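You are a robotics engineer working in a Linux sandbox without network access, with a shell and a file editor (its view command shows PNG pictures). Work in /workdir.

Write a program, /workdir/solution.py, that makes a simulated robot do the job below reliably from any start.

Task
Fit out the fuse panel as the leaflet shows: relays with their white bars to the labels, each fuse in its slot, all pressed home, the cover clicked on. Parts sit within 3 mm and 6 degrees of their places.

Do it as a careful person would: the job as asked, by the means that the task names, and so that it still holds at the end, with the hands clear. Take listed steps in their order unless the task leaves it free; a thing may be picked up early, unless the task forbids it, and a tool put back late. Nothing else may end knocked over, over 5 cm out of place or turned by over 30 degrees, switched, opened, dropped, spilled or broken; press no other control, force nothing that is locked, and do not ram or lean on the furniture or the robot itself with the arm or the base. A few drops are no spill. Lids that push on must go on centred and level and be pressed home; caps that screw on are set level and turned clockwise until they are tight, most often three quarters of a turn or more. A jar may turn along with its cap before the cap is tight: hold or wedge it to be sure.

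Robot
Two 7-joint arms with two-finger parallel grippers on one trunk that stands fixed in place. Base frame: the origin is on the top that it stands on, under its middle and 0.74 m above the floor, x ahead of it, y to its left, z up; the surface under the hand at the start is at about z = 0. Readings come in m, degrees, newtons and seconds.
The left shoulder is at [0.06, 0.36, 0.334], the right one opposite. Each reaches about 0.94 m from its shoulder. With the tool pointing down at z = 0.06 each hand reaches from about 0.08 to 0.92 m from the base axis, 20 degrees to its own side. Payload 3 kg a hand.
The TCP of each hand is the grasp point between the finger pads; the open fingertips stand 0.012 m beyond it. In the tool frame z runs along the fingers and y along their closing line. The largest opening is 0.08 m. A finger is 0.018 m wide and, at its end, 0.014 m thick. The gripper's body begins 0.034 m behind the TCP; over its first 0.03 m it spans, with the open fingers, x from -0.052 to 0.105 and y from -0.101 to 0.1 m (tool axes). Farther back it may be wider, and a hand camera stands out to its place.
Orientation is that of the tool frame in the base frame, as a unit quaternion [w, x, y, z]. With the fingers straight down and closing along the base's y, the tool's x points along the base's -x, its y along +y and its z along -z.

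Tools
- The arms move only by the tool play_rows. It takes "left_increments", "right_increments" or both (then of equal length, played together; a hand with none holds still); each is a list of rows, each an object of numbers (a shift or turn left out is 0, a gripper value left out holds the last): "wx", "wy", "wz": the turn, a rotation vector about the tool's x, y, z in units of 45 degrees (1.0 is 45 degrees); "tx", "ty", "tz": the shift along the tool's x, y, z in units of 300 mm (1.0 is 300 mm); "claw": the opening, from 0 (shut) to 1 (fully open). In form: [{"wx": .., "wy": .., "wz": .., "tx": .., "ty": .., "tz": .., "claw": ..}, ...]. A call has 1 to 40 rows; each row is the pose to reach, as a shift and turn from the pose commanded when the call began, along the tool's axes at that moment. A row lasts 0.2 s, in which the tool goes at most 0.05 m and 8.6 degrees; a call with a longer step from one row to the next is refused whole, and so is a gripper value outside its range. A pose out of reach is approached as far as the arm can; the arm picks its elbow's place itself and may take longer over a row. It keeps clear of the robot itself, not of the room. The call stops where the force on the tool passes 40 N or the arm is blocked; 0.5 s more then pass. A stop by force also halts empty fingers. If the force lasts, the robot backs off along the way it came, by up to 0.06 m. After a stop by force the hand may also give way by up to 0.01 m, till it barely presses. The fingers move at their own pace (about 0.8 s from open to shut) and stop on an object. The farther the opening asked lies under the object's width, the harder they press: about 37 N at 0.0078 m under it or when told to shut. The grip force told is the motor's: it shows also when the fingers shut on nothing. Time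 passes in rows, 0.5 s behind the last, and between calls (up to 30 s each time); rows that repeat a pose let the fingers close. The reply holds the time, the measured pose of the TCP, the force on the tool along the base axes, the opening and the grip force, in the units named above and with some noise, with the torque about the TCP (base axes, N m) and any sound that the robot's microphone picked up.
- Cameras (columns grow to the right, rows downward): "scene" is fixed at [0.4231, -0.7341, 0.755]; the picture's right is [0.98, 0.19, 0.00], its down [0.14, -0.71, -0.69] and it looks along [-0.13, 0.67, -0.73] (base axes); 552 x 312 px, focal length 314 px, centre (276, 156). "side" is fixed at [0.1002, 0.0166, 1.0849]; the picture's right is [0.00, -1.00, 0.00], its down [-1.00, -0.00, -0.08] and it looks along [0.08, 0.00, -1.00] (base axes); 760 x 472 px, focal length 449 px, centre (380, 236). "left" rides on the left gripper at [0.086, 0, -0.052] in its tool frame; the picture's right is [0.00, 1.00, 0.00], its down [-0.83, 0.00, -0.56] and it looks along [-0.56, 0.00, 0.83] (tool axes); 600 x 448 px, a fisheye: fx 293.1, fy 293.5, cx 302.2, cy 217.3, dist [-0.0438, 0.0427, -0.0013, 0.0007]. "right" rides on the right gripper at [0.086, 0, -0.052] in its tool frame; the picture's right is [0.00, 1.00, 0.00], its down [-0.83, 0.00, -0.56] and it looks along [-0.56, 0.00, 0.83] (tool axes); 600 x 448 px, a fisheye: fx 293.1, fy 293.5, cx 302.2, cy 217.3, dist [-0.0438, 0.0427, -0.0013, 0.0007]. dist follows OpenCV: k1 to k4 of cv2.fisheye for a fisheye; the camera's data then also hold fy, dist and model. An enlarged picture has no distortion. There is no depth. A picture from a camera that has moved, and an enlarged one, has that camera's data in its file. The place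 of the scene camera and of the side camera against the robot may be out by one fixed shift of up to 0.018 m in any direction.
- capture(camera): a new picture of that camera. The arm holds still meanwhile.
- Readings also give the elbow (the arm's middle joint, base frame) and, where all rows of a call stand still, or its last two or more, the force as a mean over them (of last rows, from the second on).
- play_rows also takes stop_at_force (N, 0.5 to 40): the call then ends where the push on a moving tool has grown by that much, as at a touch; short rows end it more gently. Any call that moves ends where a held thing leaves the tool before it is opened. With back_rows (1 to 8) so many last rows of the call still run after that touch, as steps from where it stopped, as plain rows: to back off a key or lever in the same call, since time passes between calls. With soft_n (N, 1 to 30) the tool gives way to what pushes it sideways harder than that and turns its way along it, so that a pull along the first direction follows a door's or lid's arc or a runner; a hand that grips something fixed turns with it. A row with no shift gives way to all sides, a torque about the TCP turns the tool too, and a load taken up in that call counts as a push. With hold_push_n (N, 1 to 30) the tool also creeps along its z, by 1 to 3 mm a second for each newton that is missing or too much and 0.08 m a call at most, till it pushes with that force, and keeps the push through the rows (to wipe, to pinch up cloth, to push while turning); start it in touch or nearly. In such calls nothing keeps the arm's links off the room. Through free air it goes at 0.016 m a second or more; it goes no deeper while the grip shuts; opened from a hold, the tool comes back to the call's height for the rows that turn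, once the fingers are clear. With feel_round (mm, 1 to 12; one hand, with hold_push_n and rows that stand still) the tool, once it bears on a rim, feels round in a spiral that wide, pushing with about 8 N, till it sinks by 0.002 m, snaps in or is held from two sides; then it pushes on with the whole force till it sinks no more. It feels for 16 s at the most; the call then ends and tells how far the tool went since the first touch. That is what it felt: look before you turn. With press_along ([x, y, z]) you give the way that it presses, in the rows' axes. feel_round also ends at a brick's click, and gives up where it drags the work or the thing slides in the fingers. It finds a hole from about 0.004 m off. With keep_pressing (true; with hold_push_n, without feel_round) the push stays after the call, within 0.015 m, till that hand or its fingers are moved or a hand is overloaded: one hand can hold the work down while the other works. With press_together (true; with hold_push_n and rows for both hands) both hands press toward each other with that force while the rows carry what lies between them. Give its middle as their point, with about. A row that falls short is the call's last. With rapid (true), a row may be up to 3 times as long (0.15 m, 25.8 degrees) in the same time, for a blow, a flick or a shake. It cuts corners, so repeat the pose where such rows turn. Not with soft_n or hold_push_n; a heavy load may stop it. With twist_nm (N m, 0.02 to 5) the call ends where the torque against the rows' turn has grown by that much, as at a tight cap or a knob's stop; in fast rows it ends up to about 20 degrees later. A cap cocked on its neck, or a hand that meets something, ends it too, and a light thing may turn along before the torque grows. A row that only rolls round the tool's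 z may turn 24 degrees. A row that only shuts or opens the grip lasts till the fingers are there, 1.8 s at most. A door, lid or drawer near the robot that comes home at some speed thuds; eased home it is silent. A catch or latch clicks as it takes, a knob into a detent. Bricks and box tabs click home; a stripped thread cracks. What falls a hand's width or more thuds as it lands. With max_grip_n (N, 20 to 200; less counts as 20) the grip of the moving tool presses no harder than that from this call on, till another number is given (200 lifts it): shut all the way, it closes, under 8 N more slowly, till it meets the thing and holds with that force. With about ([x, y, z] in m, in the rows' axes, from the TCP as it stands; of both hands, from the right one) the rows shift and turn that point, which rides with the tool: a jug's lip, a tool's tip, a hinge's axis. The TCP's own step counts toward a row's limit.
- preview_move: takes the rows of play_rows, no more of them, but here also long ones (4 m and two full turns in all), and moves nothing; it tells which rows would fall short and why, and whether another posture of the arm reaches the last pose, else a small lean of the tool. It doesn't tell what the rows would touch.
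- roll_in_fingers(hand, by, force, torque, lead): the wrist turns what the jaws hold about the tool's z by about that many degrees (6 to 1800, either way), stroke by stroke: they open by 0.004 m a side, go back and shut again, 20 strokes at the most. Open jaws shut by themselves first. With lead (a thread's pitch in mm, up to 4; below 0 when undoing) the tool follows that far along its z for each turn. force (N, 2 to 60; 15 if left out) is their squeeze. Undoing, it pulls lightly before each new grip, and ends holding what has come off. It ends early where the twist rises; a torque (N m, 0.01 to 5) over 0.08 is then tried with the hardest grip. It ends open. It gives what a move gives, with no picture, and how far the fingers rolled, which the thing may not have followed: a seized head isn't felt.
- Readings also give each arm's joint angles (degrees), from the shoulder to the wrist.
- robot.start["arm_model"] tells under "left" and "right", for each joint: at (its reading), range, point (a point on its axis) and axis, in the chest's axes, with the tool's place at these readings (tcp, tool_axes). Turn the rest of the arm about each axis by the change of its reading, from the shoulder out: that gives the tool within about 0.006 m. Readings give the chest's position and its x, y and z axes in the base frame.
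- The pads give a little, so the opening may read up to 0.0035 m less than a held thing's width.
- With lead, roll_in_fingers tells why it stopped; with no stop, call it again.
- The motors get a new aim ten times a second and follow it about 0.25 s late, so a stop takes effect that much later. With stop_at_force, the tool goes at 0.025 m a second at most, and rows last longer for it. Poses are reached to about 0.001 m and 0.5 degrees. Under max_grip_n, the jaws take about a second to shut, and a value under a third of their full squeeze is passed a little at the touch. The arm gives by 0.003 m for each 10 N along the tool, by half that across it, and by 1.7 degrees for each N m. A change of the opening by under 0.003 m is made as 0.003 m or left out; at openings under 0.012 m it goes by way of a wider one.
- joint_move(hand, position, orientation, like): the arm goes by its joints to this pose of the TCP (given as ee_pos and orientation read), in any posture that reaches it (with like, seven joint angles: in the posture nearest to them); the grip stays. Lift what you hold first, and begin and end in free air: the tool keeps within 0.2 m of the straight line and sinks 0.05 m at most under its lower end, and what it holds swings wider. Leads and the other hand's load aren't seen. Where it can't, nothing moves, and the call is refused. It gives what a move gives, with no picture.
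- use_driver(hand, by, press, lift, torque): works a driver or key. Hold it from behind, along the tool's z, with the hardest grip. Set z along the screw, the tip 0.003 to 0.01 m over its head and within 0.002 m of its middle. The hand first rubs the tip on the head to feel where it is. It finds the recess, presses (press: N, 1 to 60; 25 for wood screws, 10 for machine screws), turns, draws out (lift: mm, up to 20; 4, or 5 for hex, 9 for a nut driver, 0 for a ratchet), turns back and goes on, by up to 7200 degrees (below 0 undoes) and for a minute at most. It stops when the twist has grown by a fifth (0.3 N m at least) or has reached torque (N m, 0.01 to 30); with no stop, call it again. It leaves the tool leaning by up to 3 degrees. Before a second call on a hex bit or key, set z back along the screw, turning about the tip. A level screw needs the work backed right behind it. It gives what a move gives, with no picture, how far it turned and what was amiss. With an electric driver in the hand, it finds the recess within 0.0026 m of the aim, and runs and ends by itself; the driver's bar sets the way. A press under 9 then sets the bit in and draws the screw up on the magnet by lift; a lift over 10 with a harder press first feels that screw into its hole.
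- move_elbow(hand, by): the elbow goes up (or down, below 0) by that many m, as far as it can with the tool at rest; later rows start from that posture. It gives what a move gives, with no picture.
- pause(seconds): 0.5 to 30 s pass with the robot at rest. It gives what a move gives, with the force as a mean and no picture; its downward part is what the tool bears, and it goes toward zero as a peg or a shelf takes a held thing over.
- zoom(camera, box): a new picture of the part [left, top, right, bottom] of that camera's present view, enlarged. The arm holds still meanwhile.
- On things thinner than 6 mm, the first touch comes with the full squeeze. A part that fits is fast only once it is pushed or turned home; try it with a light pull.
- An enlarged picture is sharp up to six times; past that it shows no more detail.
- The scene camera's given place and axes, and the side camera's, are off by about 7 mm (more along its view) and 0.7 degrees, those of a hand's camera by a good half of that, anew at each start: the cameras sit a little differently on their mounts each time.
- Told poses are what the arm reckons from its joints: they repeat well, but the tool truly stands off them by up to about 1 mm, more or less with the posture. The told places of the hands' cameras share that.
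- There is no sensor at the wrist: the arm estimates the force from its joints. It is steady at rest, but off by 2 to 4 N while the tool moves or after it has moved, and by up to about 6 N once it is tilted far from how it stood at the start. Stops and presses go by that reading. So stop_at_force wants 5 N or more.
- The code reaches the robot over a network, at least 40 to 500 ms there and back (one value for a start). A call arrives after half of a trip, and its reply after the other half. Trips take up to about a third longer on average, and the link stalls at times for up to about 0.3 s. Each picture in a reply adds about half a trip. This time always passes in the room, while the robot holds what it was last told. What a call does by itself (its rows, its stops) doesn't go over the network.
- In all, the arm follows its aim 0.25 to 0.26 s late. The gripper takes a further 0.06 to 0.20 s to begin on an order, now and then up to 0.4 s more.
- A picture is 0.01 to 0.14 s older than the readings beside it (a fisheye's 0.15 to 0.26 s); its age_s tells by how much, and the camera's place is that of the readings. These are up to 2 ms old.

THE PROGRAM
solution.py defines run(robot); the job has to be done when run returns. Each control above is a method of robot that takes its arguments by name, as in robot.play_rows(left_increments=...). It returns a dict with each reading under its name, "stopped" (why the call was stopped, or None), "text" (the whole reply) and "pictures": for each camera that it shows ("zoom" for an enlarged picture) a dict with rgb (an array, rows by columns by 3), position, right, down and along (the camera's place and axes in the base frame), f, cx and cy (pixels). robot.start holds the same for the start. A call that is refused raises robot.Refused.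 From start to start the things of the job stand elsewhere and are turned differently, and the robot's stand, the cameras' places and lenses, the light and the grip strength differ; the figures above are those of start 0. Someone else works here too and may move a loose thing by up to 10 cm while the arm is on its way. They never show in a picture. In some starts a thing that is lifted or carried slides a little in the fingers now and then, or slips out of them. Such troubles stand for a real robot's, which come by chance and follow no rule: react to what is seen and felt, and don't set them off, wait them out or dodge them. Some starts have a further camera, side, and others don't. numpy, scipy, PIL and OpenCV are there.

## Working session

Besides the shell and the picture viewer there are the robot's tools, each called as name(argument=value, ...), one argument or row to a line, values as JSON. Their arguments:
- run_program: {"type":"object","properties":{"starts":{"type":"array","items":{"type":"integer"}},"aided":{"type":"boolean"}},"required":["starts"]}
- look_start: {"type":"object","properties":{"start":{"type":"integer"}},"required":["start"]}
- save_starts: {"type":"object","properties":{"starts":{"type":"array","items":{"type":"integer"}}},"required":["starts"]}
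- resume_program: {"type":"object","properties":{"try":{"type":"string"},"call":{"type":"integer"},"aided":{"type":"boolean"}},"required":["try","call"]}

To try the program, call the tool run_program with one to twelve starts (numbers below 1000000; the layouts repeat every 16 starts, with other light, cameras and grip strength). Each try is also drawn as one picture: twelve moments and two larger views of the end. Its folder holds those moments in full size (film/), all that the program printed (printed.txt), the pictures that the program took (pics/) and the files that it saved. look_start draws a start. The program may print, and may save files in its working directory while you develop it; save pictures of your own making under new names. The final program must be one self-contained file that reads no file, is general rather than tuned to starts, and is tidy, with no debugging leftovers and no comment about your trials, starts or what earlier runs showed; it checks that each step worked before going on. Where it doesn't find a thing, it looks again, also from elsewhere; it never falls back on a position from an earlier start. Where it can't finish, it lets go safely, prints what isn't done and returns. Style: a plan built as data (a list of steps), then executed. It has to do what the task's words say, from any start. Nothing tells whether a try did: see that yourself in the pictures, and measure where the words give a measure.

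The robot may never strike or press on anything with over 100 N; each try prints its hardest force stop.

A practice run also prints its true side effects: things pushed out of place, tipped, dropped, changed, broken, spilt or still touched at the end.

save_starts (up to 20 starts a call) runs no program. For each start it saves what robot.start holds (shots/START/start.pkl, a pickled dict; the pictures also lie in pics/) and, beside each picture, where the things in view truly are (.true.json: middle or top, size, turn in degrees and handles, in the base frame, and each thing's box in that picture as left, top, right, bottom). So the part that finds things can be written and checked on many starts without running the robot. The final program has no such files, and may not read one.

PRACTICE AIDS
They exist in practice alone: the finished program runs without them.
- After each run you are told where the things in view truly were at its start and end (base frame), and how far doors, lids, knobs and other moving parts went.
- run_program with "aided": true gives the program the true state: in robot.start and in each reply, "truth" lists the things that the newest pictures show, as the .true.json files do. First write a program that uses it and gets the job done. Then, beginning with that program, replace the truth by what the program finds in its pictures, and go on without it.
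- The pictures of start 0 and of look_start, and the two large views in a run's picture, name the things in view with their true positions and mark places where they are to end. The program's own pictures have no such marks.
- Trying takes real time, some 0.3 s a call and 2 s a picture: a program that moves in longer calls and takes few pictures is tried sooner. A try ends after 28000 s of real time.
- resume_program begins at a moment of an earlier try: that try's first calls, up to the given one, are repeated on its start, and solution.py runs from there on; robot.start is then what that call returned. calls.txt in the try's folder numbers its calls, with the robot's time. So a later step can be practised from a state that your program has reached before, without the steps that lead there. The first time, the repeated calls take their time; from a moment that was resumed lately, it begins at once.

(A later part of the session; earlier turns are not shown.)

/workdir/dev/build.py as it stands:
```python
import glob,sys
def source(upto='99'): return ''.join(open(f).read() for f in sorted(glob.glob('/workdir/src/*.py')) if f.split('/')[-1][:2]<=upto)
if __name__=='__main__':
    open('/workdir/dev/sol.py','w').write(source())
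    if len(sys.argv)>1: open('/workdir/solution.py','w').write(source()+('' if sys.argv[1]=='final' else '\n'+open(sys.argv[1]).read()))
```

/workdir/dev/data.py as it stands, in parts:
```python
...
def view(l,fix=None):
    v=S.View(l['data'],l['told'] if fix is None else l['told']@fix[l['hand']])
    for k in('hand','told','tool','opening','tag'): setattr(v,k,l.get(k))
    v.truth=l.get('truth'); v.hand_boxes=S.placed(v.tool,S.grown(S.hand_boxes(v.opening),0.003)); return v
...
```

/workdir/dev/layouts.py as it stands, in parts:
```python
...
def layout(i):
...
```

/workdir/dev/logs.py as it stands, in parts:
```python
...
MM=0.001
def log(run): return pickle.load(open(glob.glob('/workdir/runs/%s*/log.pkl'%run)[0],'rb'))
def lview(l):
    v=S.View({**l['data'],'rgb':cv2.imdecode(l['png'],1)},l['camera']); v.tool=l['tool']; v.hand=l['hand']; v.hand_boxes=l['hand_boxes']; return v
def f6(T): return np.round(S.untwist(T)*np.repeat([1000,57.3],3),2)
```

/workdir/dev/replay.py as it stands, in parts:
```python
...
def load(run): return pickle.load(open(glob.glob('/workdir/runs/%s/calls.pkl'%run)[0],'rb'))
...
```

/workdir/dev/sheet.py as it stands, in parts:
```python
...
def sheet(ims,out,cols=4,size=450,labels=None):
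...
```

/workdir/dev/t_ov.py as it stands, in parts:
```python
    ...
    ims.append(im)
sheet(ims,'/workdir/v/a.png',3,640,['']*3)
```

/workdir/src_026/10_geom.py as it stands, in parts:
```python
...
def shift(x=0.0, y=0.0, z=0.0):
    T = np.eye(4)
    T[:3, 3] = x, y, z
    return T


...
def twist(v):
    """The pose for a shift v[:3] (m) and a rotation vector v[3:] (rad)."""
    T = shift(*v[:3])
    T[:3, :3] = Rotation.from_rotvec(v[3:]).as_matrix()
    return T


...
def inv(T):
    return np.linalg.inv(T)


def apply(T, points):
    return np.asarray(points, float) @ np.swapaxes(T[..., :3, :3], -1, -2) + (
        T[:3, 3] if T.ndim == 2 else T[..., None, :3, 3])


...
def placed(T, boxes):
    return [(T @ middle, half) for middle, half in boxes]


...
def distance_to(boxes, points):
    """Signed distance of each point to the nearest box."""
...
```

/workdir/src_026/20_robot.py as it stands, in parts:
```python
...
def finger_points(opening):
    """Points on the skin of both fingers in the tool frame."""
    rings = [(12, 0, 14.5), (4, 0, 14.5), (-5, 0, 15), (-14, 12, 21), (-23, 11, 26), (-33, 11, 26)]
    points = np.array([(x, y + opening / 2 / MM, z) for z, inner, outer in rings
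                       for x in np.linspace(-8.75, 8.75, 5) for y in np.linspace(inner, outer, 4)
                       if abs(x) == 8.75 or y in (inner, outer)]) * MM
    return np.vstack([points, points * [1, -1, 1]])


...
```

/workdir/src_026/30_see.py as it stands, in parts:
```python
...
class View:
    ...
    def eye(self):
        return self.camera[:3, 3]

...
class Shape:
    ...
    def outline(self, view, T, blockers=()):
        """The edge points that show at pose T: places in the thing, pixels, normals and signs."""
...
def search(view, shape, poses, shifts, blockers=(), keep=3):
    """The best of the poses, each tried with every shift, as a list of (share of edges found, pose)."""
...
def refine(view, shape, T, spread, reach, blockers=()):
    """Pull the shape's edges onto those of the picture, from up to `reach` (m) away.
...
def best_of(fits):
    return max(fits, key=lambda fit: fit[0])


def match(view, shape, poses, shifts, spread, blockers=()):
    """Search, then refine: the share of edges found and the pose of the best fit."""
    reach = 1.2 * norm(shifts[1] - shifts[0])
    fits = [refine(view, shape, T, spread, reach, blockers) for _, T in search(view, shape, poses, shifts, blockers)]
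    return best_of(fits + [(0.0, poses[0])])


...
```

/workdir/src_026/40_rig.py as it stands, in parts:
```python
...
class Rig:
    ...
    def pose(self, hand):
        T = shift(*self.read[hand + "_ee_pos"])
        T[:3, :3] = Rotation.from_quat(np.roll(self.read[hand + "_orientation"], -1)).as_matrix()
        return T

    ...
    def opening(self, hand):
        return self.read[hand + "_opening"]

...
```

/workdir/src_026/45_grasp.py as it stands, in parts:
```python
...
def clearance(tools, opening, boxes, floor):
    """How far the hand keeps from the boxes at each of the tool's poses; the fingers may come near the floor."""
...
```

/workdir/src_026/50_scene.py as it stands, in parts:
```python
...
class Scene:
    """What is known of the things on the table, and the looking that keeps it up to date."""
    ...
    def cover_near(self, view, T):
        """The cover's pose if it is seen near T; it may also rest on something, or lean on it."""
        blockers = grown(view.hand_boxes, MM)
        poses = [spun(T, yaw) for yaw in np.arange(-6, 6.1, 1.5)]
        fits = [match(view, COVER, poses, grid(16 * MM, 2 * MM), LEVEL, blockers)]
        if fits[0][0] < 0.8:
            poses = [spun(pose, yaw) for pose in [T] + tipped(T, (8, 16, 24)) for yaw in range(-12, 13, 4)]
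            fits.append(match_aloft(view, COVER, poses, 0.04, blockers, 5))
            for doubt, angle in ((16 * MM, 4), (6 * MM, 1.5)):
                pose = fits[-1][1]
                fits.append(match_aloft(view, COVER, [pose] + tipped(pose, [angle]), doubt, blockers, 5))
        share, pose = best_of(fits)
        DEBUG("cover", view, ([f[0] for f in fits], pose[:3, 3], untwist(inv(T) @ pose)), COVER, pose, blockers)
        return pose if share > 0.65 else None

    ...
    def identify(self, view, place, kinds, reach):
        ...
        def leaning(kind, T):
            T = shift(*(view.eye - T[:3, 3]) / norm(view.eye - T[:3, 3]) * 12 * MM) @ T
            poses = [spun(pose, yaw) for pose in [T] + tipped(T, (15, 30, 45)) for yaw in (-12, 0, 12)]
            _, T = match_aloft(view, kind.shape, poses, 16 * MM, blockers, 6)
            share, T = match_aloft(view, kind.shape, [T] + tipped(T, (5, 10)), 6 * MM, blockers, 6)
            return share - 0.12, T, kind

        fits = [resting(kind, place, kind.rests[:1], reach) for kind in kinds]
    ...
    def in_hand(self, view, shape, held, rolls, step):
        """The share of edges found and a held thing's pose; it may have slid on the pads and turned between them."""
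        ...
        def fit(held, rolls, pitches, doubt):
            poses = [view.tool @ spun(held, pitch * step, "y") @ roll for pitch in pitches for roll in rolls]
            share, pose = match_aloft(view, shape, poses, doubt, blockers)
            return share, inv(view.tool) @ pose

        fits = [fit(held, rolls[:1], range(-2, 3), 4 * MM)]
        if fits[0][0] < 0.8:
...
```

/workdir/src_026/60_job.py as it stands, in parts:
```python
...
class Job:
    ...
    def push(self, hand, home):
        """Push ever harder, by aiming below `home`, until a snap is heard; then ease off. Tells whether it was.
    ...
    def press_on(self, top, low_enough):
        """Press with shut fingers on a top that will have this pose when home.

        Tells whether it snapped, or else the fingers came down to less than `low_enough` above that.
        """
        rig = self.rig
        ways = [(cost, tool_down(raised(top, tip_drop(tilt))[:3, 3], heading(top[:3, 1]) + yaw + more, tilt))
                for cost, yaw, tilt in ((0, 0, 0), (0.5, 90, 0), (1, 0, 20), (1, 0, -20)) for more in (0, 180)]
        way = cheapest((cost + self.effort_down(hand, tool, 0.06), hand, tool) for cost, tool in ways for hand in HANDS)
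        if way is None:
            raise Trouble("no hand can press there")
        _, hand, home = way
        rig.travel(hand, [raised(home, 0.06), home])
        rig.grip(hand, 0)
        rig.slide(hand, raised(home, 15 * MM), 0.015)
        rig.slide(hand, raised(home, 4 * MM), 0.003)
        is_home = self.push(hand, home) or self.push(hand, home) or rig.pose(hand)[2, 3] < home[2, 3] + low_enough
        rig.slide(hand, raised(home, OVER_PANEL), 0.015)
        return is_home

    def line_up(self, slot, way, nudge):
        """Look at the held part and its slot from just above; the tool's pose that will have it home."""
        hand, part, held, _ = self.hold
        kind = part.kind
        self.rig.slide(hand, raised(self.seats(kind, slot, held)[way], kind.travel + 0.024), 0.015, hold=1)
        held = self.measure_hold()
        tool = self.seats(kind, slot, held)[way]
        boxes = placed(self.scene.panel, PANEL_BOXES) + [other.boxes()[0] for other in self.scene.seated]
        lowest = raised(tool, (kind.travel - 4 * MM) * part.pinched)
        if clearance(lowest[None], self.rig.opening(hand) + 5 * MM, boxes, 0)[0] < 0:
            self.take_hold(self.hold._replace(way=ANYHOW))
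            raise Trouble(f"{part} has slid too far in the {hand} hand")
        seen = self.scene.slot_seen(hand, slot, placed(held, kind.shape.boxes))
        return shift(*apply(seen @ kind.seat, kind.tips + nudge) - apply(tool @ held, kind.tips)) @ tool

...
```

```bash
cd /workdir; grep "identify.*yellow" runs/026_start89/log.txt | cut -c1-200; grep -h " identify " runs/02[46]_start*/log.txt | awk -F'f\\)|r\\)' 'NF>4' | cut -c1-220 | head -30; cat src/30*
```

```text
 122.5 c56 #11 identify (((0.65, f), (0.45, r), (0.29, f), (0.45, r), (0.65, f), (0.65, f), (0.65, f), (0.45, r)), (0.223, -0.076, 0.001), 141, 184, yellow)
 160.1 c67 #15 identify (((0.95, f)), (0.207, 0.108, 0.004), 116, 116, yellow)
 972.3 c485 #76 identify (((0.89, f)), (0.35, 0.083, 0.022), 165, 165, yellow)
 290.0 c136 #27 identify (((0.49, r), (0.67, r), (0.67, r), (0.67, r), (0.66, r), (0.58, r)), (0.407, -0.012, 0.014), 185, 185, grey)
 694.7 c360 #62 identify (((0.59, f), (0.42, f), (0.63, f), (0.66, f), (0.66, f), (0.38, f)), (0.454, -0.01, 0.003), 156, 156, orange)
 148.0 c69 #15 identify (((0.32, f), (0.77, r), (0.3, f), (0.63, r), (0.77, r)), (0.494, 0.116, 0.014), 290, 290, grey)
 180.3 c88 #15 identify (((0.34, f), (0.72, r), (0.37, f), (0.55, r), (0.72, r)), (0.487, 0.096, 0.014), 271, 271, grey)
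 156.6 c62 #10 identify (((0.68, f), (0.42, r), (0.3, f), (0.37, r), (0.92, f)), (0.148, -0.073, 0.004), 166, 166, red)
 144.8 c62 #11 identify (((0.37, f), (0.77, r), (0.45, f), (0.61, r), (0.77, r)), (0.492, 0.042, 0.014), 192, 192, grey)
 266.5 c103 #21 identify (((0.66, r), (0.59, r), (0.67, r), (0.58, r), (0.58, r), (0.47, r)), (0.084, 0.144, 0.014), 240, 240, brown)
 365.5 c155 #29 identify (((0.62, r), (0.66, r), (0.66, r), (0.51, r), (0.51, r), (0.44, r)), (0.49, 0.018, 0.014), 281, 281, grey)
 109.5 c52 #10 identify (((0.5, f), (0.65, r), (0.32, f), (0.66, r), (0.71, r)), (0.209, 0.06, 0.014), 229, 229, grey)
 109.5 c54 #12 identify (((0.59, f), (0.31, r), (0.43, f), (0.34, r), (0.59, f), (0.55, f), (0.58, f), (0.36, f)), (0.257, 0.158, 0.005), 156, 156, None)
 124.0 c57 #12 identify (((0.67, f), (0.32, r), (0.25, f), (0.37, r), (0.65, f), (0.66, f), (0.66, f), (0.53, r)), (0.225, -0.075, 0.004), 134, 184, None)
 159.9 c69 #18 identify (((0.64, f), (0.19, f), (0.64, f), (0.68, f), (0.68, f), (0.28, f)), (0.079, 0.149, -0.004), 167, 167, None)
 149.1 c61 #13 identify (((0.48, f), (0.71, r), (0.44, f), (0.62, r), (0.7, r)), (0.451, -0.006, 0.014), 266, 266, grey)
1346.4 c670 #88 identify (((0.27, f), (0.45, f), (0.48, f), (0.81, f), (0.64, f), (0.33, f)), (0.297, -0.047, 0.031), 129, 134, yellow)
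 129.9 c50 #11 identify (((0.59, f), (0.2, r), (0.3, f), (0.32, r), (0.64, f), (0.66, f), (0.65, f), (0.39, r)), (0.064, -0.117, 0.002), 142, 142, None)
 165.9 c61 #16 identify (((0.47, f), (0.71, r), (0.46, f), (0.58, r), (0.71, r)), (0.17, 0.12, 0.014), 200, 200, grey)
 153.1 c68 #13 identify (((0.38, f), (0.77, r), (0.45, f), (0.64, r), (0.75, r)), (0.474, 0.046, 0.014), 164, 164, grey)
 113.1 c51 #7 identify (((0.77, f), (0.41, r), (0.34, f), (0.38, r), (0.77, f)), (0.183, -0.235, 0.005), 108, 108, green)
 153.1 c71 #15 identify (((0.37, f), (0.68, r), (0.36, f), (0.49, r), (0.68, r), (0.56, r), (0.56, r), (0.48, r)), (0.108, 0.191, 0.014), 248, 248, grey)
 140.1 c57 #13 identify (((0.47, f), (0.77, r), (0.41, f), (0.65, r), (0.74, r)), (0.451, -0.006, 0.014), 273, 273, grey)
 652.5 c313 #57 identify (((0.58, f), (0.43, f), (0.58, f), (0.6, f), (0.61, f), (0.36, f)), (0.396, 0.05, 0.004), 157, 157, None)
 139.8 c61 #11 identify (((0.42, f), (0.69, r), (0.31, f), (0.64, r), (0.69, r), (0.59, r), (0.59, r), (0.55, r)), (0.401, -0.01, 0.014), 268, 268, grey)
1147.5 c529 #85 identify (((0.68, f), (0.17, f), (0.68, f), (0.65, f), (0.65, f), (0.33, f)), (0.118, 0.139, 0.004), 184, 184, None)
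 113.6 c48 #9 identify (((0.41, f), (0.76, r), (0.34, f), (0.58, r), (0.76, r)), (0.486, -0.215, 0.014), 207, 207, grey)
 130.6 c67 #9 identify (((0.78, f), (0.3, r), (0.3, f), (0.31, r), (0.78, f)), (0.227, -0.054, 0.004), 173, 175, None)
 122.5 c56 #11 identify (((0.65, f), (0.45, r), (0.29, f), (0.45, r), (0.65, f), (0.65, f), (0.65, f), (0.45, r)), (0.223, -0.076, 0.001), 141, 184, yellow)
 152.0 c65 #14 identify (((0.38, f), (0.72, r), (0.43, f), (0.6, r), (0.71, r)), (0.515, 0.084, 0.014), 229, 229, grey)
 160.1 c68 #16 identify (((0.69, f), (0.18, f), (0.68, f), (0.68, f), (0.68, f), (0.33, f)), (0.085, 0.148, 0.005), 183, 183, red)
 119.7 c55 #13 identify (((0.45, f), (0.76, r), (0.4, f), (0.66, r), (0.76, r)), (0.451, -0.004, 0.014), 273, 273, grey)
 151.9 c74 #13 identify (((0.37, f), (0.73, r), (0.48, f), (0.57, r), (0.73, r)), (0.473, 0.046, 0.014), 164, 164, grey)
# ---------------------------------------------------------------- fitting shapes to pictures

class View:
    """A picture from a hand's camera; `camera` is the camera's pose in the base frame."""

    def __init__(self, data, camera):
        self.data, self.camera, self.rgb = data, camera, data["rgb"]
        self.known_slopes = {}

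    @property
    def eye(self):
        return self.camera[:3, 3]

    def pixels(self, points):
        c, d = (np.asarray(points) - self.eye) @ self.camera[:3, :3], self.data
        if "dist" in d:
            off = np.hypot(c[..., 0], c[..., 1]) + 1e-12
            angle = np.arctan2(off, c[..., 2])
            scale = angle * np.polyval([*d["dist"][::-1], 1], angle ** 2) / off
        else:
            scale = 1 / np.maximum(c[..., 2], 1e-3)
        return c[..., :2] * scale[..., None] * [d["f"], d.get("fy", d["f"])] + [d["cx"] - 0.5, d["cy"] - 0.5]

    def shows(self, pixels, border=2):
        return ((pixels >= border) & (pixels < np.array(self.rgb.shape[1::-1]) - 1 - border)).all(-1)

    def scale(self, point):
        """Pixels to a metre at that point."""
        return self.data["f"] / norm(point - self.eye)

    def slopes(self, blur):
        """How each colour changes to the right and downward, against its level nearby."""
        if blur not in self.known_slopes:
            image = cv2.GaussianBlur(self.rgb.astype(np.float32), (0, 0), blur)
            level = cv2.blur(image, (int(16 * blur) | 1,) * 2) + 25
            self.known_slopes[blur] = [cv2.Sobel(image, cv2.CV_32F, dx, 1 - dx, scale=blur / 8) / level
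                                       for dx in (1, 0)]
        return self.known_slopes[blur]


def sample(image, pixels):
    """The image's values between its pixels."""
    flat = pixels.reshape(-1, 2).astype(np.float32)
    rows = np.resize(flat, (len(flat) // 1000 + 1, 1000, 2))
    values = cv2.remap(image, rows, None, cv2.INTER_LINEAR, borderMode=cv2.BORDER_REPLICATE)
    return values.reshape(-1, *image.shape[2:])[:len(flat)].reshape(*pixels.shape[:-1], *image.shape[2:])


class Shape:
    """A thing as boxes, with points along their edges and round the marks on their upper faces.

    A solid is (box, radius of its edges); a mark is (flat box, +1 if light or -1 if dark).
    """

    def __init__(self, solids, marks=(), step=2 * MM):
        self.boxes = [solid for solid, _ in solids]
        rows = []
        for (middle, half), radius, sign in [(*s, 0) for s in solids] + [(m, 0, sign) for m, sign in marks]:
            axes = middle[:3, :3].T
            for (a, b, c), sb, sc in itertools.product(((0, 2, 1), (1, 2, 0), (2, 0, 1)), (1, -1), (1, -1)):
                if half[a] < 1 * MM or sign and sb < 0:
                    continue
                count = max(2, round(2 * half[a] / step))
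                centre = middle[:3, 3] + axes[b] * sb * (half[b] - radius) + axes[c] * sc * (half[c] - radius)
                for share in (np.arange(count) + 0.5) / count * 2 - 1:
                    point = centre + axes[a] * share * (half[a] - radius - 0.4 * MM)
                    rows.append([point, axes[a], axes[b] * sb, axes[c] * sc, (radius, sign, 0)])
        self.points, self.along, self.face, self.other_face, extra = np.swapaxes(rows, 0, 1)
        self.radius, self.sign = extra[:, 0], extra[:, 1]

    def outline(self, view, T, blockers=()):
        """The edge points that show at pose T: places in the thing, pixels, normals and signs."""
        eye = apply(inv(T), view.eye)
        to_eye = eye - self.points
        a, b = (self.face * to_eye).sum(1), (self.other_face * to_eye).sum(1)
        rim = self.face * np.abs(b)[:, None] + self.other_face * np.abs(a)[:, None]
        out = np.where(((a > 0) & (b > 0))[:, None], self.face + self.other_face, rim + 1e-12)
        out /= norm(out)[:, None]
        points = self.points + out * self.radius[:, None]
        keep = np.where(self.sign != 0, a, np.maximum(a, b)) > 0.02 * norm(to_eye)
        lifted = points + to_eye / norm(to_eye)[:, None] * (0.5 * MM + 1.5 * self.radius[:, None])
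        keep &= ~hidden(grown(self.boxes, -0.05 * MM), eye, lifted + out * 0.45 * self.radius[:, None])
        keep &= ~hidden(blockers, view.eye, apply(T, lifted))
        points, along, outward = points[keep], self.along[keep], self.other_face[keep]
        pixels = view.pixels(apply(T, points))
        tangent = view.pixels(apply(T, points + along * MM)) - pixels
        normals = tangent[:, ::-1] * [1, -1] / (norm(tangent)[:, None] + 1e-9)
        normals *= np.sign(((view.pixels(apply(T, points + outward * MM)) - pixels) * normals).sum(1) + 1e-12)[:, None]
        seen = view.shows(pixels) & (norm(tangent) > 0.3 * view.scale(T[:3, 3]) * MM)
        return points[seen], pixels[seen], normals[seen], self.sign[keep][seen]


FAINT_EDGE = 0.035


def search(view, shape, poses, shifts, blockers=(), keep=3):
    """The best of the poses, each tried with every shift, as a list of (share of edges found, pose)."""
    step = norm(shifts[1] - shifts[0]) * view.scale(poses[0][:3, 3])
    shrink = max(1, int(step / 2))
    dx, dy = view.slopes(round(max(1.3, step / 5), 1))
    maps = []
    for angle in np.arange(12) * np.pi / 12:
        across = norm(dx * np.float32(np.cos(angle)) + dy * np.float32(np.sin(angle)))
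        along = norm(dy * np.float32(np.cos(angle)) - dx * np.float32(np.sin(angle)))
        strength = np.maximum(across - 1.5 * along - FAINT_EDGE / 4, 0) / (across + FAINT_EDGE)
        strength = cv2.dilate(strength, np.ones((2 * int(step / 2) + 1,) * 2, np.uint8))
        maps.append(cv2.GaussianBlur(strength, (0, 0), max(0.6, step / 2))[::shrink, ::shrink])
    maps = np.pad(maps, ((0, 0), (1, 1), (1, 1)))
    found = []
    for T in poses:
        _, pixels, normals, _ = shape.outline(view, T, blockers)
        if len(pixels) < 12:
            continue
        layer = np.round(np.arctan2(normals[:, 1], normals[:, 0]) / np.pi * 12).astype(int) % 12
        moved = pixels + (view.pixels(T[:3, 3] + shifts) - view.pixels(T[:3, 3]))[:, None]
        cells = np.clip(np.round(moved / shrink).astype(int) + 1, 0, np.array(maps.shape[:0:-1]) - 1)
        scores = maps[layer, cells[..., 1], cells[..., 0]].sum(1) / (len(pixels) + 8)
        found.append((scores.max(), shift(*shifts[scores.argmax()]) @ T))
    best = []
    for score, T in sorted(found, key=lambda pair: -pair[0]):
        if len(best) < keep and all(norm(untwist(inv(T) @ other) * [1, 1, 1, 0.02, 0.02, 0.02]) > 5 * MM
                                    for _, other in best):
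            best.append((score, T))
    return best


def refine(view, shape, T, spread, reach, blockers=()):
    """Pull the shape's edges onto those of the picture, from up to `reach` (m) away.

    `spread` is how far the pose may be off along and about the thing's own axes (m, degrees);
    None stands for a thing that rests on a level. Gives the share of edges found and the pose.
    """
    if spread is None:
        upright = np.abs(T[2, :3]) > 0.7
        spread = np.r_[np.where(upright, 0.7 * MM, 3 * MM), np.where(upright, 6, 1)]
    spread = np.r_[spread[:3], np.radians(spread[3:])]
    scale = view.scale(T[:3, 3])
    dx, dy = view.slopes(round(max(1.3, 0.14 * MM * scale), 1))
    finest = max(1.5, 0.25 * MM * scale)
    start, way, share = T, np.zeros(6), 0.0
    for width in np.geomspace(max(reach * scale, finest), finest, 7):
        points, pixels, normals, signs = shape.outline(view, T, blockers)
        if len(points) < 12:
            return 0.0, T
        offsets = np.arange(-np.ceil(2 * width) - 1, np.ceil(2 * width) + 2)
        line = pixels[:, None] + normals[:, None] * offsets[:, None]
        gx, gy, n = sample(dx, line), sample(dy, line), normals[:, None, :, None]
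        across, along = gx * n[:, :, 0] + gy * n[:, :, 1], gy * n[:, :, 0] - gx * n[:, :, 1]
        strength = np.where(signs[:, None] != 0, -signs[:, None] * across.sum(-1) / 3 ** 0.5, norm(across))
        before, middle, after = strength[:, :-2], strength[:, 1:-1], strength[:, 2:]
        clear = np.maximum(middle - 1.5 * norm(along)[:, 1:-1] - FAINT_EDGE / 4, 0) / (np.abs(middle) + FAINT_EDGE)
        merit = clear * (middle >= before) * (middle > after) * np.exp(-0.5 * (offsets[1:-1] / width) ** 2)
        at = (np.arange(len(points)), merit.argmax(1))
        bend = np.minimum(before[at] - 2 * middle[at] + after[at], -1e-9)
        wanted = (pixels * normals).sum(1) + offsets[1:-1][at[1]] + np.clip((before - after)[at] / bend / 2, -1, 1)
        weights = clear[at] * (merit[at] > 0)

        def misses(v):
            return (view.pixels(apply(start @ twist(v), points)) * normals).sum(1) - wanted

        for _ in range(3):
            miss = misses(way)
            J = np.array([(misses(way + nudge) - miss) / 1e-5 for nudge in np.eye(6) * 1e-5]).T
            trust = weights / (1 + (miss / (0.5 * width)) ** 2) ** 2 / (1.5 * finest) ** 2
            way = way - np.linalg.solve(J.T @ (trust[:, None] * J) + np.diag(spread ** -2.0),
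                                        J.T @ (trust * miss) + way / spread ** 2)
        T = start @ twist(way)
        share = (np.minimum(weights / 0.4, 1) * (np.abs(misses(way)) < 1.5 * finest)).sum() / (len(points) + 4)
    return share, T


def grid(reach, step, first=(1, 0, 0), second=(0, 1, 0)):
    """Shifts on a square grid along two directions."""
    steps = np.arange(-round(reach / step), round(reach / step) + 1) * step
    return (steps[:, None, None] * first + steps[None, :, None] * second).reshape(-1, 3)


def best_of(fits):
    return max(fits, key=lambda fit: fit[0])


def match(view, shape, poses, shifts, spread, blockers=()):
    """Search, then refine: the share of edges found and the pose of the best fit."""
    reach = 1.2 * norm(shifts[1] - shifts[0])
    fits = [refine(view, shape, T, spread, reach, blockers) for _, T in search(view, shape, poses, shifts, blockers)]
    return best_of(fits + [(0.0, poses[0])])


def match_aloft(view, shape, poses, doubt, blockers, angle=2):
    """Match a thing that may be off by `doubt` (m) in any direction, also toward the camera."""
    right, down, _ = view.camera[:3, :3].T
    ray = poses[0][:3, 3] - view.eye
    poses = [shift(*ray / norm(ray) * depth) @ T for T in poses for depth in np.linspace(-doubt, doubt, 7)]
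    return match(view, shape, poses, grid(doubt, doubt / 8, right, down), [8 * MM] * 3 + [angle] * 3, blockers)
```

```bash
cd /workdir; python3 - <<'E'
def sub(f,a,b):
    s=open(f).read(); assert s.count(a)==1,(f,a,s.count(a)); open(f,'w').write(s.replace(a,b))
f='src/50_scene.py'
sub(f,'''            return share - 0.12, T, kind
''','''            sunk, to_eye = max(-apply(T, kind.corners)[:, 2].min(), 0), view.eye - T[:3, 3]
            return share - 0.12, shift(*to_eye * sunk / to_eye[2]) @ T, kind
''')
sub(f,'''            return share, inv(view.tool) @ pose

''','''            held = inv(view.tool) @ pose
            return share * (distance_to(placed(held, shape.boxes), np.array([0, 0, 4 * MM])) < 9 * MM), held

''')
sub(f,'''        if fits[0][0] < 0.8:
            _, rough = fit(held, rolls, np.arange(-10, 11) * 1.7, 12 * MM)
            fits.append(fit(rough, rolls, range(-2, 3), 4 * MM))
''','''        for pitches in (np.r_[-10:11], np.r_[-20:-10, 11:21]):
            if best_of(fits)[0] < 0.8:
                _, rough = fit(held, rolls, pitches * 1.7, 12 * MM)
                fits.append(fit(rough, rolls, range(-2, 3), 4 * MM))
''')
f='src/20_robot.py'
sub(f,"(-5, 0, 15), (-14, 12, 21), (-23, 11, 26), (-33, 11, 26)]","(-5, 0, 21), (-14, 12, 21), (-23, 11, 26), (-33, 11, 26)]")
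f='src/60_job.py'
sub(f,'''        if clearance(lowest[None], self.rig.opening(hand) + 5 * MM, boxes, 0)[0] < 0:
''','''        if tool[2, 2] > -0.88 or clearance(lowest[None], self.rig.opening(hand) + 5 * MM, boxes, 0)[0] < 0:
''')
sub(f,'''        is_home = self.push(hand, home) or self.push(hand, home) or rig.pose(hand)[2, 3] < home[2, 3] + low_enough
''','''        is_home = any(self.push(hand, home) or rig.pose(hand)[2, 3] < home[2, 3] + low_enough for _ in range(2))
''')
E
python3 dev/build.py; cd dev; cat > t_hand2.py <<'E'
from logs import *
import re
S.DEBUG=lambda *a:None
ims=[];lab=[]
for d in sorted(glob.glob('/workdir/runs/02[46]_start*')):
    L=log(d.split('/')[-1]+'/..'+'/'+d.split('/')[-1]) if 0 else pickle.load(open(d+'/log.pkl','rb'))
    for k,l in enumerate(L):
        if l['tag']!='in_hand': continue
        sh=eval(re.match(r'\((\(.*?\))',l['info']).group(1)); sh=sh if isinstance(sh,tuple) else (sh,)
        if len(sh)<2: continue
        v=lview(l); off=np.array([float(x) for x in re.search(r'\[(.*)\]',l['info']).group(1).split()])/np.repeat([1000,57.3],3)
        held=S.inv(v.tool)@l['pose']@S.inv(S.twist(off))
        cover='dist' in v.data
        best=None
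        for kind in ([None] if cover else [S.FUSE,S.RELAY]):
            shape=S.COVER if cover else kind.shape
            s0=S.refine(v,shape,l['pose'],[MM]*3+[1]*3,0.5*MM,l['blockers'])[0]
            if best is None or s0>best[0]: best=(s0,kind,shape)
        _,kind,shape=best
        share,h=S.Scene.in_hand(None,v,shape,held,[np.eye(4)] if cover else kind.rolls if abs(held[2,2])<0.7 else kind.rolls[:1],1.5 if cover else 3)
        ch=f6(S.inv(l['pose'])@v.tool@h)
        big=np.abs(ch[:3]).max()>1 or np.abs(ch[3:]).max()>2
        print(d.split('start')[-1],k,kind and kind.name,sh,'->%.2f'%share,ch if big else '',flush=True)
        if big or share<0.7:
            im=v.rgb.copy()
            for p in shape.outline(v,v.tool@h,l['blockers'])[1]: cv2.circle(im,(int(p[0]),int(p[1])),2,(0,255,0),-1)
            ims.append(im); lab.append('%s #%d %.2f'%(d.split('start')[-1],k,share))
sheet(ims[:20],'/workdir/v/a.png',5,380,lab)
E
OMP_NUM_THREADS=1 python3 t_hand2.py
```

```text
64 21 relay (0.7232, 0.7924) ->0.80 
64 96 fuse (0.4393, 0.8557) ->0.86 
64 108 None (0.7752, 0.7761) ->0.77 
64 110 None (0.7627, 0.7409) ->0.77 
66 23 relay (0.7993, 0.8236) ->0.81 
66 29 relay (0.7592, 0.8251) ->0.86 
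66 41 fuse (0.7802, 0.8328) ->0.83 
66 47 fuse (0.7837, 0.9128) ->0.91 
67 27 relay (0.7043, 0.7553) ->0.76 
67 33 relay (0.7478, 0.773) ->0.77 
67 55 fuse (0.6548, 0.656) ->0.67 
67 68 fuse (0.6221, 0.6275) ->0.63 
67 83 fuse (0.6626, 0.6567) ->0.66 
68 25 relay (0.7657, 0.762) ->0.77 
68 31 relay (0.7055, 0.7632) ->0.76 
68 37 relay (0.7738, 0.7799) ->0.78 
70 29 relay (0.7957, 0.7872) ->0.79 
70 39 relay (0.7567, 0.787) ->0.78 
70 102 fuse (0.7999, 0.7976) ->0.80 
71 25 relay (0.7477, 0.7983) ->0.80 
71 68 fuse (0.4496, 0.8551) ->0.86 
71 105 None (0.7356, 0.8044) ->0.80 
72 33 relay (0.5247, 0.9107) ->0.91 
72 47 fuse (0.7838, 0.7859) ->0.78 
72 49 fuse (0.7814, 0.8018) ->0.81 
73 26 relay (0.6846, 0.7773) ->0.79 
73 97 None (0.7518, 0.9016) ->0.90 
74 25 relay (0.699, 0.7748) ->0.79 
74 30 relay (0.7246, 0.8239) ->0.77 
74 55 fuse (0.7028, 0.8741) ->0.87 
74 104 fuse (0.668, 0.6677) ->0.68 
75 40 relay (0.796, 0.8019) ->0.81 
75 46 relay (0.793, 0.7866) ->0.78 
77 39 relay (0.7574, 0.7625) ->0.76 
77 53 fuse (0.6134, 0.6165) ->0.63 
77 96 fuse (0.6389, 0.8386) ->0.64 [ 0.14 11.52 25.17 58.3  -0.16  0.29]
77 97 fuse (0.5745, 0.7286) ->0.92 [ 4.14 16.26 13.2  45.58 -0.13  0.18]
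78 23 relay (0.7516, 0.8384) ->0.84 
78 29 relay (0.7839, 0.8665) ->0.86 
78 31 relay (0.7828, 0.8035) ->0.80 
78 37 relay (0.5972, 0.8757) ->0.88 
78 39 relay (0.7516, 0.7859) ->0.84 
78 59 fuse (0.7817, 0.8165) ->0.82 
106 73 fuse (0.7727, 0.7358) ->0.78 
106 83 fuse (0.7854, 0.8287) ->0.83 
81 27 relay (0.7065, 0.8602) ->0.86 
81 29 relay (0.7901, 0.8817) ->0.88 
83 21 relay (0.7469, 0.7809) ->0.78 
83 27 relay (0.7223, 0.7284) ->0.73 
83 33 relay (0.7608, 0.7603) ->0.77 
85 27 relay (0.769, 0.8586) ->0.86 
85 33 relay (0.7385, 0.7381) ->0.74 
85 55 fuse (0.7567, 0.8446) ->0.83 
85 101 None (0.7178, 0.6649) ->0.72 
85 103 None (0.7493, 0.7782) ->0.78 
86 23 relay (0.7893, 0.7929) ->0.79 
86 39 relay (0.7709, 0.6989) ->0.76 
87 27 relay (0.7649, 0.7666) ->0.77 
87 35 relay (0.7653, 0.7722) ->0.78 
87 65 fuse (0.6965, 0.8756) ->0.88 
87 94 fuse (0.4807, 0.7963) ->0.80 
89 25 relay (0.7791, 0.7958) ->0.80 
89 31 relay (0.7115, 0.7477) ->0.75 
89 37 relay (0.74, 0.7695) ->0.77 
90 42 relay (0.7319, 0.7254) ->0.73 
90 54 fuse (0.7997, 0.8064) ->0.81 
90 56 fuse (0.7981, 0.7988) ->0.88 [-1.23 -0.05  0.58  0.   -0.95 -0.03]
90 72 fuse (0.7673, 0.817) ->0.81 
93 21 relay (0.7829, 0.7828) ->0.78 
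93 27 relay (0.6657, 0.8101) ->0.81 
93 61 fuse (0.7046, 0.8857) ->0.88 
93 79 fuse (0.4861, 0.6444) ->0.49 [ 1.360e+00  1.273e+01  3.059e+01  6.145e+01  5.400e-01 -5.000e-02]
93 81 fuse (0.5268, 0.7294) ->0.00 [ 1.01 -7.19 -2.21 -0.49  0.01  0.2 ]
93 82 fuse (0.5638, 0.9293) ->0.94 
95 28 relay (0.7484, 0.7891) ->0.79 
```

View /workdir/v/a.png

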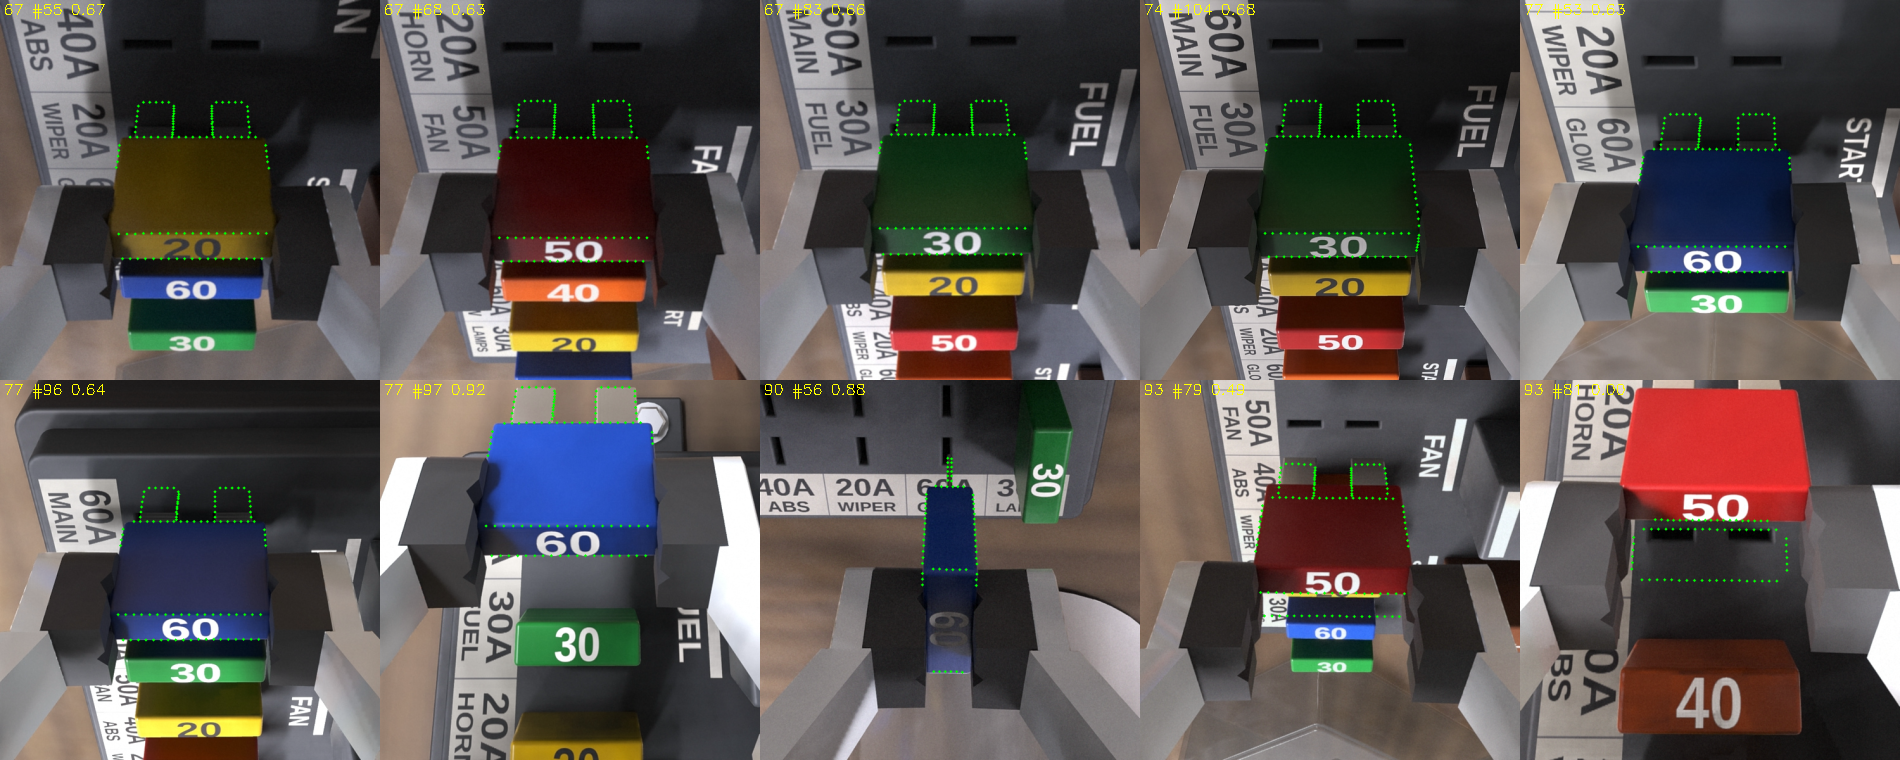

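```bash
cd /workdir; python3 - <<'E'
def sub(f,a,b):
    s=open(f).read(); assert s.count(a)==1,(f,a,s.count(a)); open(f,'w').write(s.replace(a,b))
f='src/50_scene.py'
sub(f,'''        for pitches in (np.r_[-10:11], np.r_[-20:-10, 11:21]):
            if best_of(fits)[0] < 0.8:
                _, rough = fit(held, rolls, pitches * 1.7, 12 * MM)
                fits.append(fit(rough, rolls, range(-2, 3), 4 * MM))
''','''        for middle, enough in ((0, 0.8), (-12, 0.75), (12, 0.75), (-24, 0.6), (24, 0.6)):
            if best_of(fits)[0] < enough:
                _, rough = fit(held, rolls, middle + 1.7 * np.arange(-3, 4), 12 * MM)
                fits.append(fit(rough, rolls, range(-2, 3), 4 * MM))
''')
E
python3 dev/build.py; cd dev; OMP_NUM_THREADS=1 python3 t_hand2.py | grep -E "\[|>0\.[0-6]"
```

```text
67 55 fuse (0.6548, 0.656) ->0.67 
67 68 fuse (0.6221, 0.6275) ->0.63 
67 83 fuse (0.6626, 0.6567) ->0.66 
74 104 fuse (0.668, 0.6677) ->0.68 
77 53 fuse (0.6134, 0.6165) ->0.63 
77 96 fuse (0.6389, 0.8386) ->0.67 [ 0.25 11.53 26.76 54.3  -0.45  0.48]
77 97 fuse (0.5745, 0.7286) ->0.93 [ 4.06 16.17 12.36 46.27 -0.21  0.08]
90 56 fuse (0.7981, 0.7988) ->0.88 [-1.23 -0.05  0.58  0.   -0.95 -0.03]
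93 79 fuse (0.4861, 0.6444) ->0.84 [ 1.36 16.42 28.35 56.21  0.66 -0.23]
93 81 fuse (0.5268, 0.7294) ->0.00 [ 1.01 -7.19 -2.21 -0.49  0.01  0.2 ]
```

View /workdir/v/a.png

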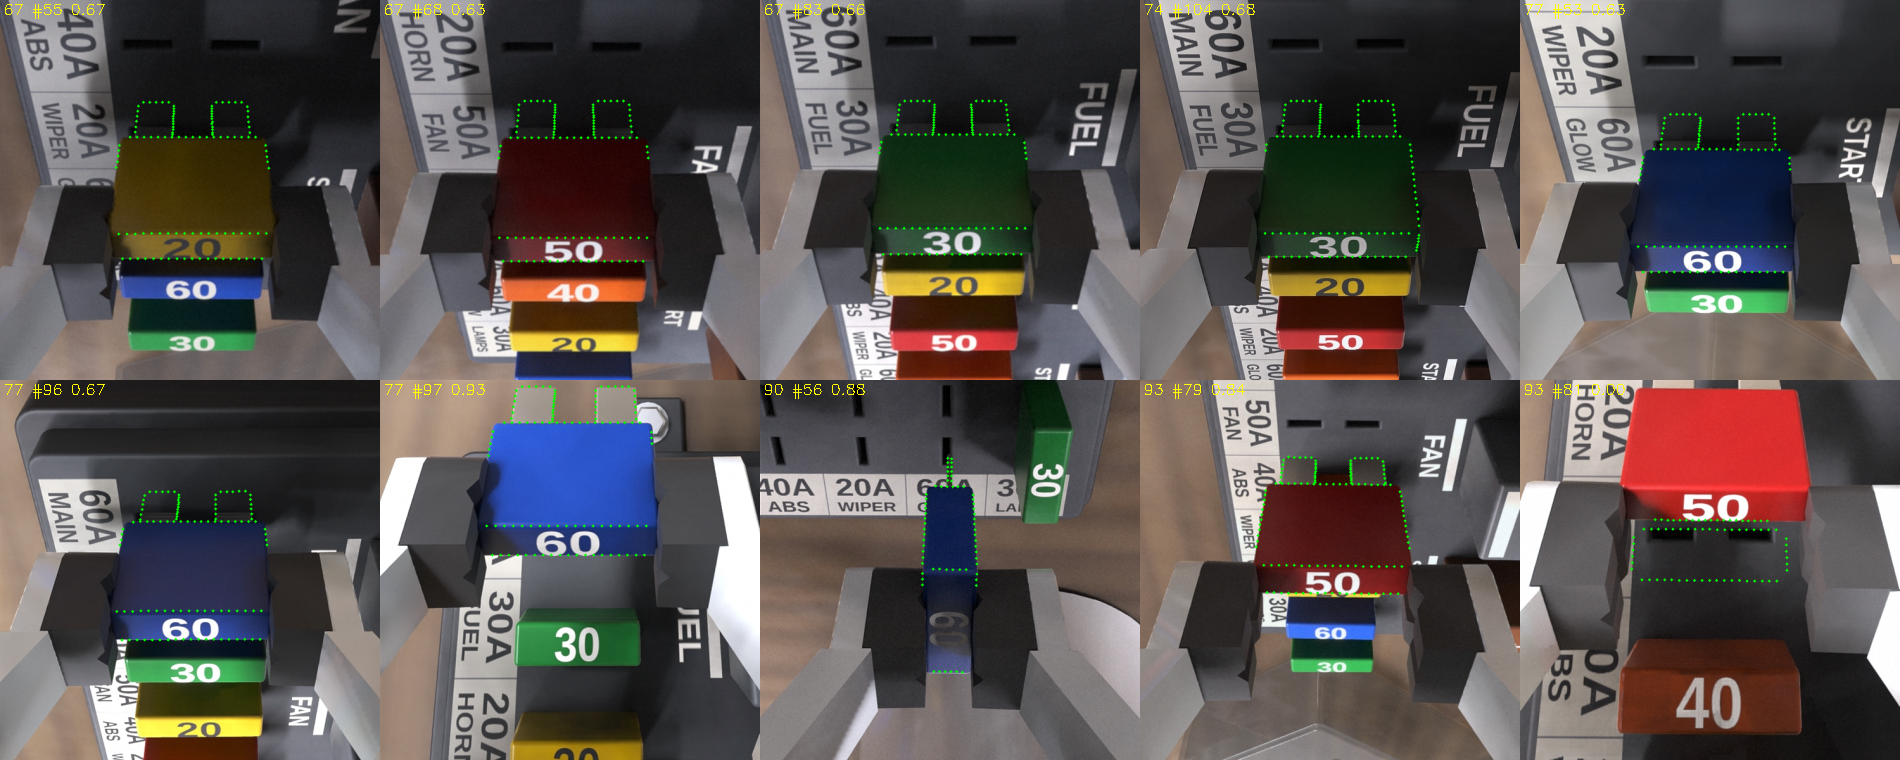

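```bash
cd /workdir/dev; python3 - <<'E'
from layouts import layout
import json
L=layout(12)
for k,v in L.items():
    for t in (v if isinstance(v,list) else [v]):
        print(k, t if not isinstance(t,dict) else (t.get('name'),t.get('centre'),t.get('yaw'),t.get('size')))
E
ls ../shots/12/pics; cat world.py; python3 - <<'E'
import cv2
a=cv2.imread([f for f in __import__('glob').glob('/workdir/shots/12/pics/*scene.png')][0])
cv2.imwrite('/workdir/v/a.png',cv2.resize(a,None,fx=3,fy=3,interpolation=cv2.INTER_CUBIC))
E
```

```text
parts ('blue fuse', [0.284, 0.042, 0.004], -5.0, [0.009, 0.029, 0.034])
parts ('blue fuse', [0.195, -0.222, 0.004], 12.0, [0.009, 0.029, 0.034])
parts ('green fuse', [0.181, -0.311, 0.004], -119.0, [0.009, 0.029, 0.034])
parts ('green fuse', [0.373, -0.548, 0.004], -23.0, [0.009, 0.029, 0.034])
parts ('yellow fuse', [0.45, 0.018, 0.004], 138.0, [0.009, 0.029, 0.034])
parts ('yellow fuse', [0.183, -0.404, 0.004], -30.0, [0.009, 0.029, 0.034])
parts ('red fuse', [0.349, 0.053, 0.004], -85.0, [0.009, 0.029, 0.034])
parts ('orange fuse', [0.203, -0.025, 0.004], 164.0, [0.009, 0.029, 0.034])
parts ('grey relay', [0.472, -0.264, 0.014], -121.0, [0.028, 0.028, 0.037])
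parts ('grey relay', [0.482, -0.122, 0.014], 168.0, [0.028, 0.028, 0.037])
parts ('brown relay', [0.471, -0.348, 0.014], -114.0, [0.028, 0.028, 0.037])
holder [ 0.335 -0.12 ]
panel [ 0.31  -0.369]
cover ('clear fuse panel cover', [0.142, -0.559, 0.03], 151.0, [0.204, 0.12, 0.059])
leaf ('fuse panel leaflet', [0.649, -0.295, 0.133], -85.0, [0.42, 0.193, 0.265])
000_left.json
000_left.png
000_left.true.json
000_right.json
000_right.png
000_right.true.json
000_scene.json
000_scene.png
000_scene.true.json
000_side.json
000_side.png
000_side.true.json
from data import *
from layouts import layout
MM=0.001
def world(i):
    FIX=pickle.load(open('/workdir/dev/fix.pkl','rb')); OUT=pickle.load(open('/workdir/dev/parts.pkl','rb')); L=layout(i)
    V,T=load(i); parts=[]
    for ii,k,n,sc,so,X,d,dy in OUT:
        if ii==i:
            K=S.FUSE if n=='fuse' else S.RELAY; X=X.copy(); X[:2,3]-=d[:2]/1000; yaw=S.heading(X[:3,2])
            parts.append(S.Part(K,S.shift(X[0,3],X[1,3],K.half[1])@S.turn('z',yaw-90)@S.turn('x',-90),V[k].truth['name'].split()[0]))
    P=S.shift(L['panel'][0],L['panel'][1]-0.001,0.033); H=S.shift(*L['holder'],0.018); lt=L['leaf']; c=L['cover']
    foot=S.shift(*lt['centre'][:2])@S.turn('z',lt['yaw']+90)@S.shift(-0.0965)
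    fixed=S.placed(P,S.PANEL_BOXES)+S.placed(H,S.HOLDER.boxes)+S.placed(S.shift(*c['centre'][:2],0.043)@S.turn('z',c['yaw']),S.COVER_BOXES)+S.placed(S.shift(H[0,3]-0.015,H[1,3]+0.295),S.TRAY_BOXES)+[S.box((0,120),(-220,220),(-10,305),foot@S.turn('y',27))]+S.ROBOT_POST+S.ARM_FEET
    full=[b for K,sl in((S.FUSE,S.FUSE_SLOTS),(S.RELAY,S.RELAY_SLOTS)) for s in sl for b in S.placed(P@s@S.shift(z=K.half[2]),[K.body])]
    return parts,fixed,full,P,H
if __name__=='__main__':
    import time
    for i in range(16):
        parts,fixed,full,P,H=world(i); out=[]; t0=time.time()
        for p in parts:
            oth=[b for q in parts if q is not p for b in q.boxes()]
            d=S.grasps(p,fixed+full+oth,True)
            if d and d[0].cost<1.5: continue
            f=lambda g:'%.1f'%g[0].cost if g else '--'
            a=S.grasps(p,fixed+oth,False)
            out.append(f"{p.colour[:3]}{p.kind.name[0]} d{f(d)} d0{f(S.grasps(p,fixed+oth,True))} any{f(a)} alone{f(S.grasps(p,fixed,False)) if not a or a[0].cost>1.5 else ''} full{f(S.grasps(p,fixed+full+oth,False))}")
        print(i,len(parts),' | '.join(out),'%.1fs'%(time.time()-t0))
```

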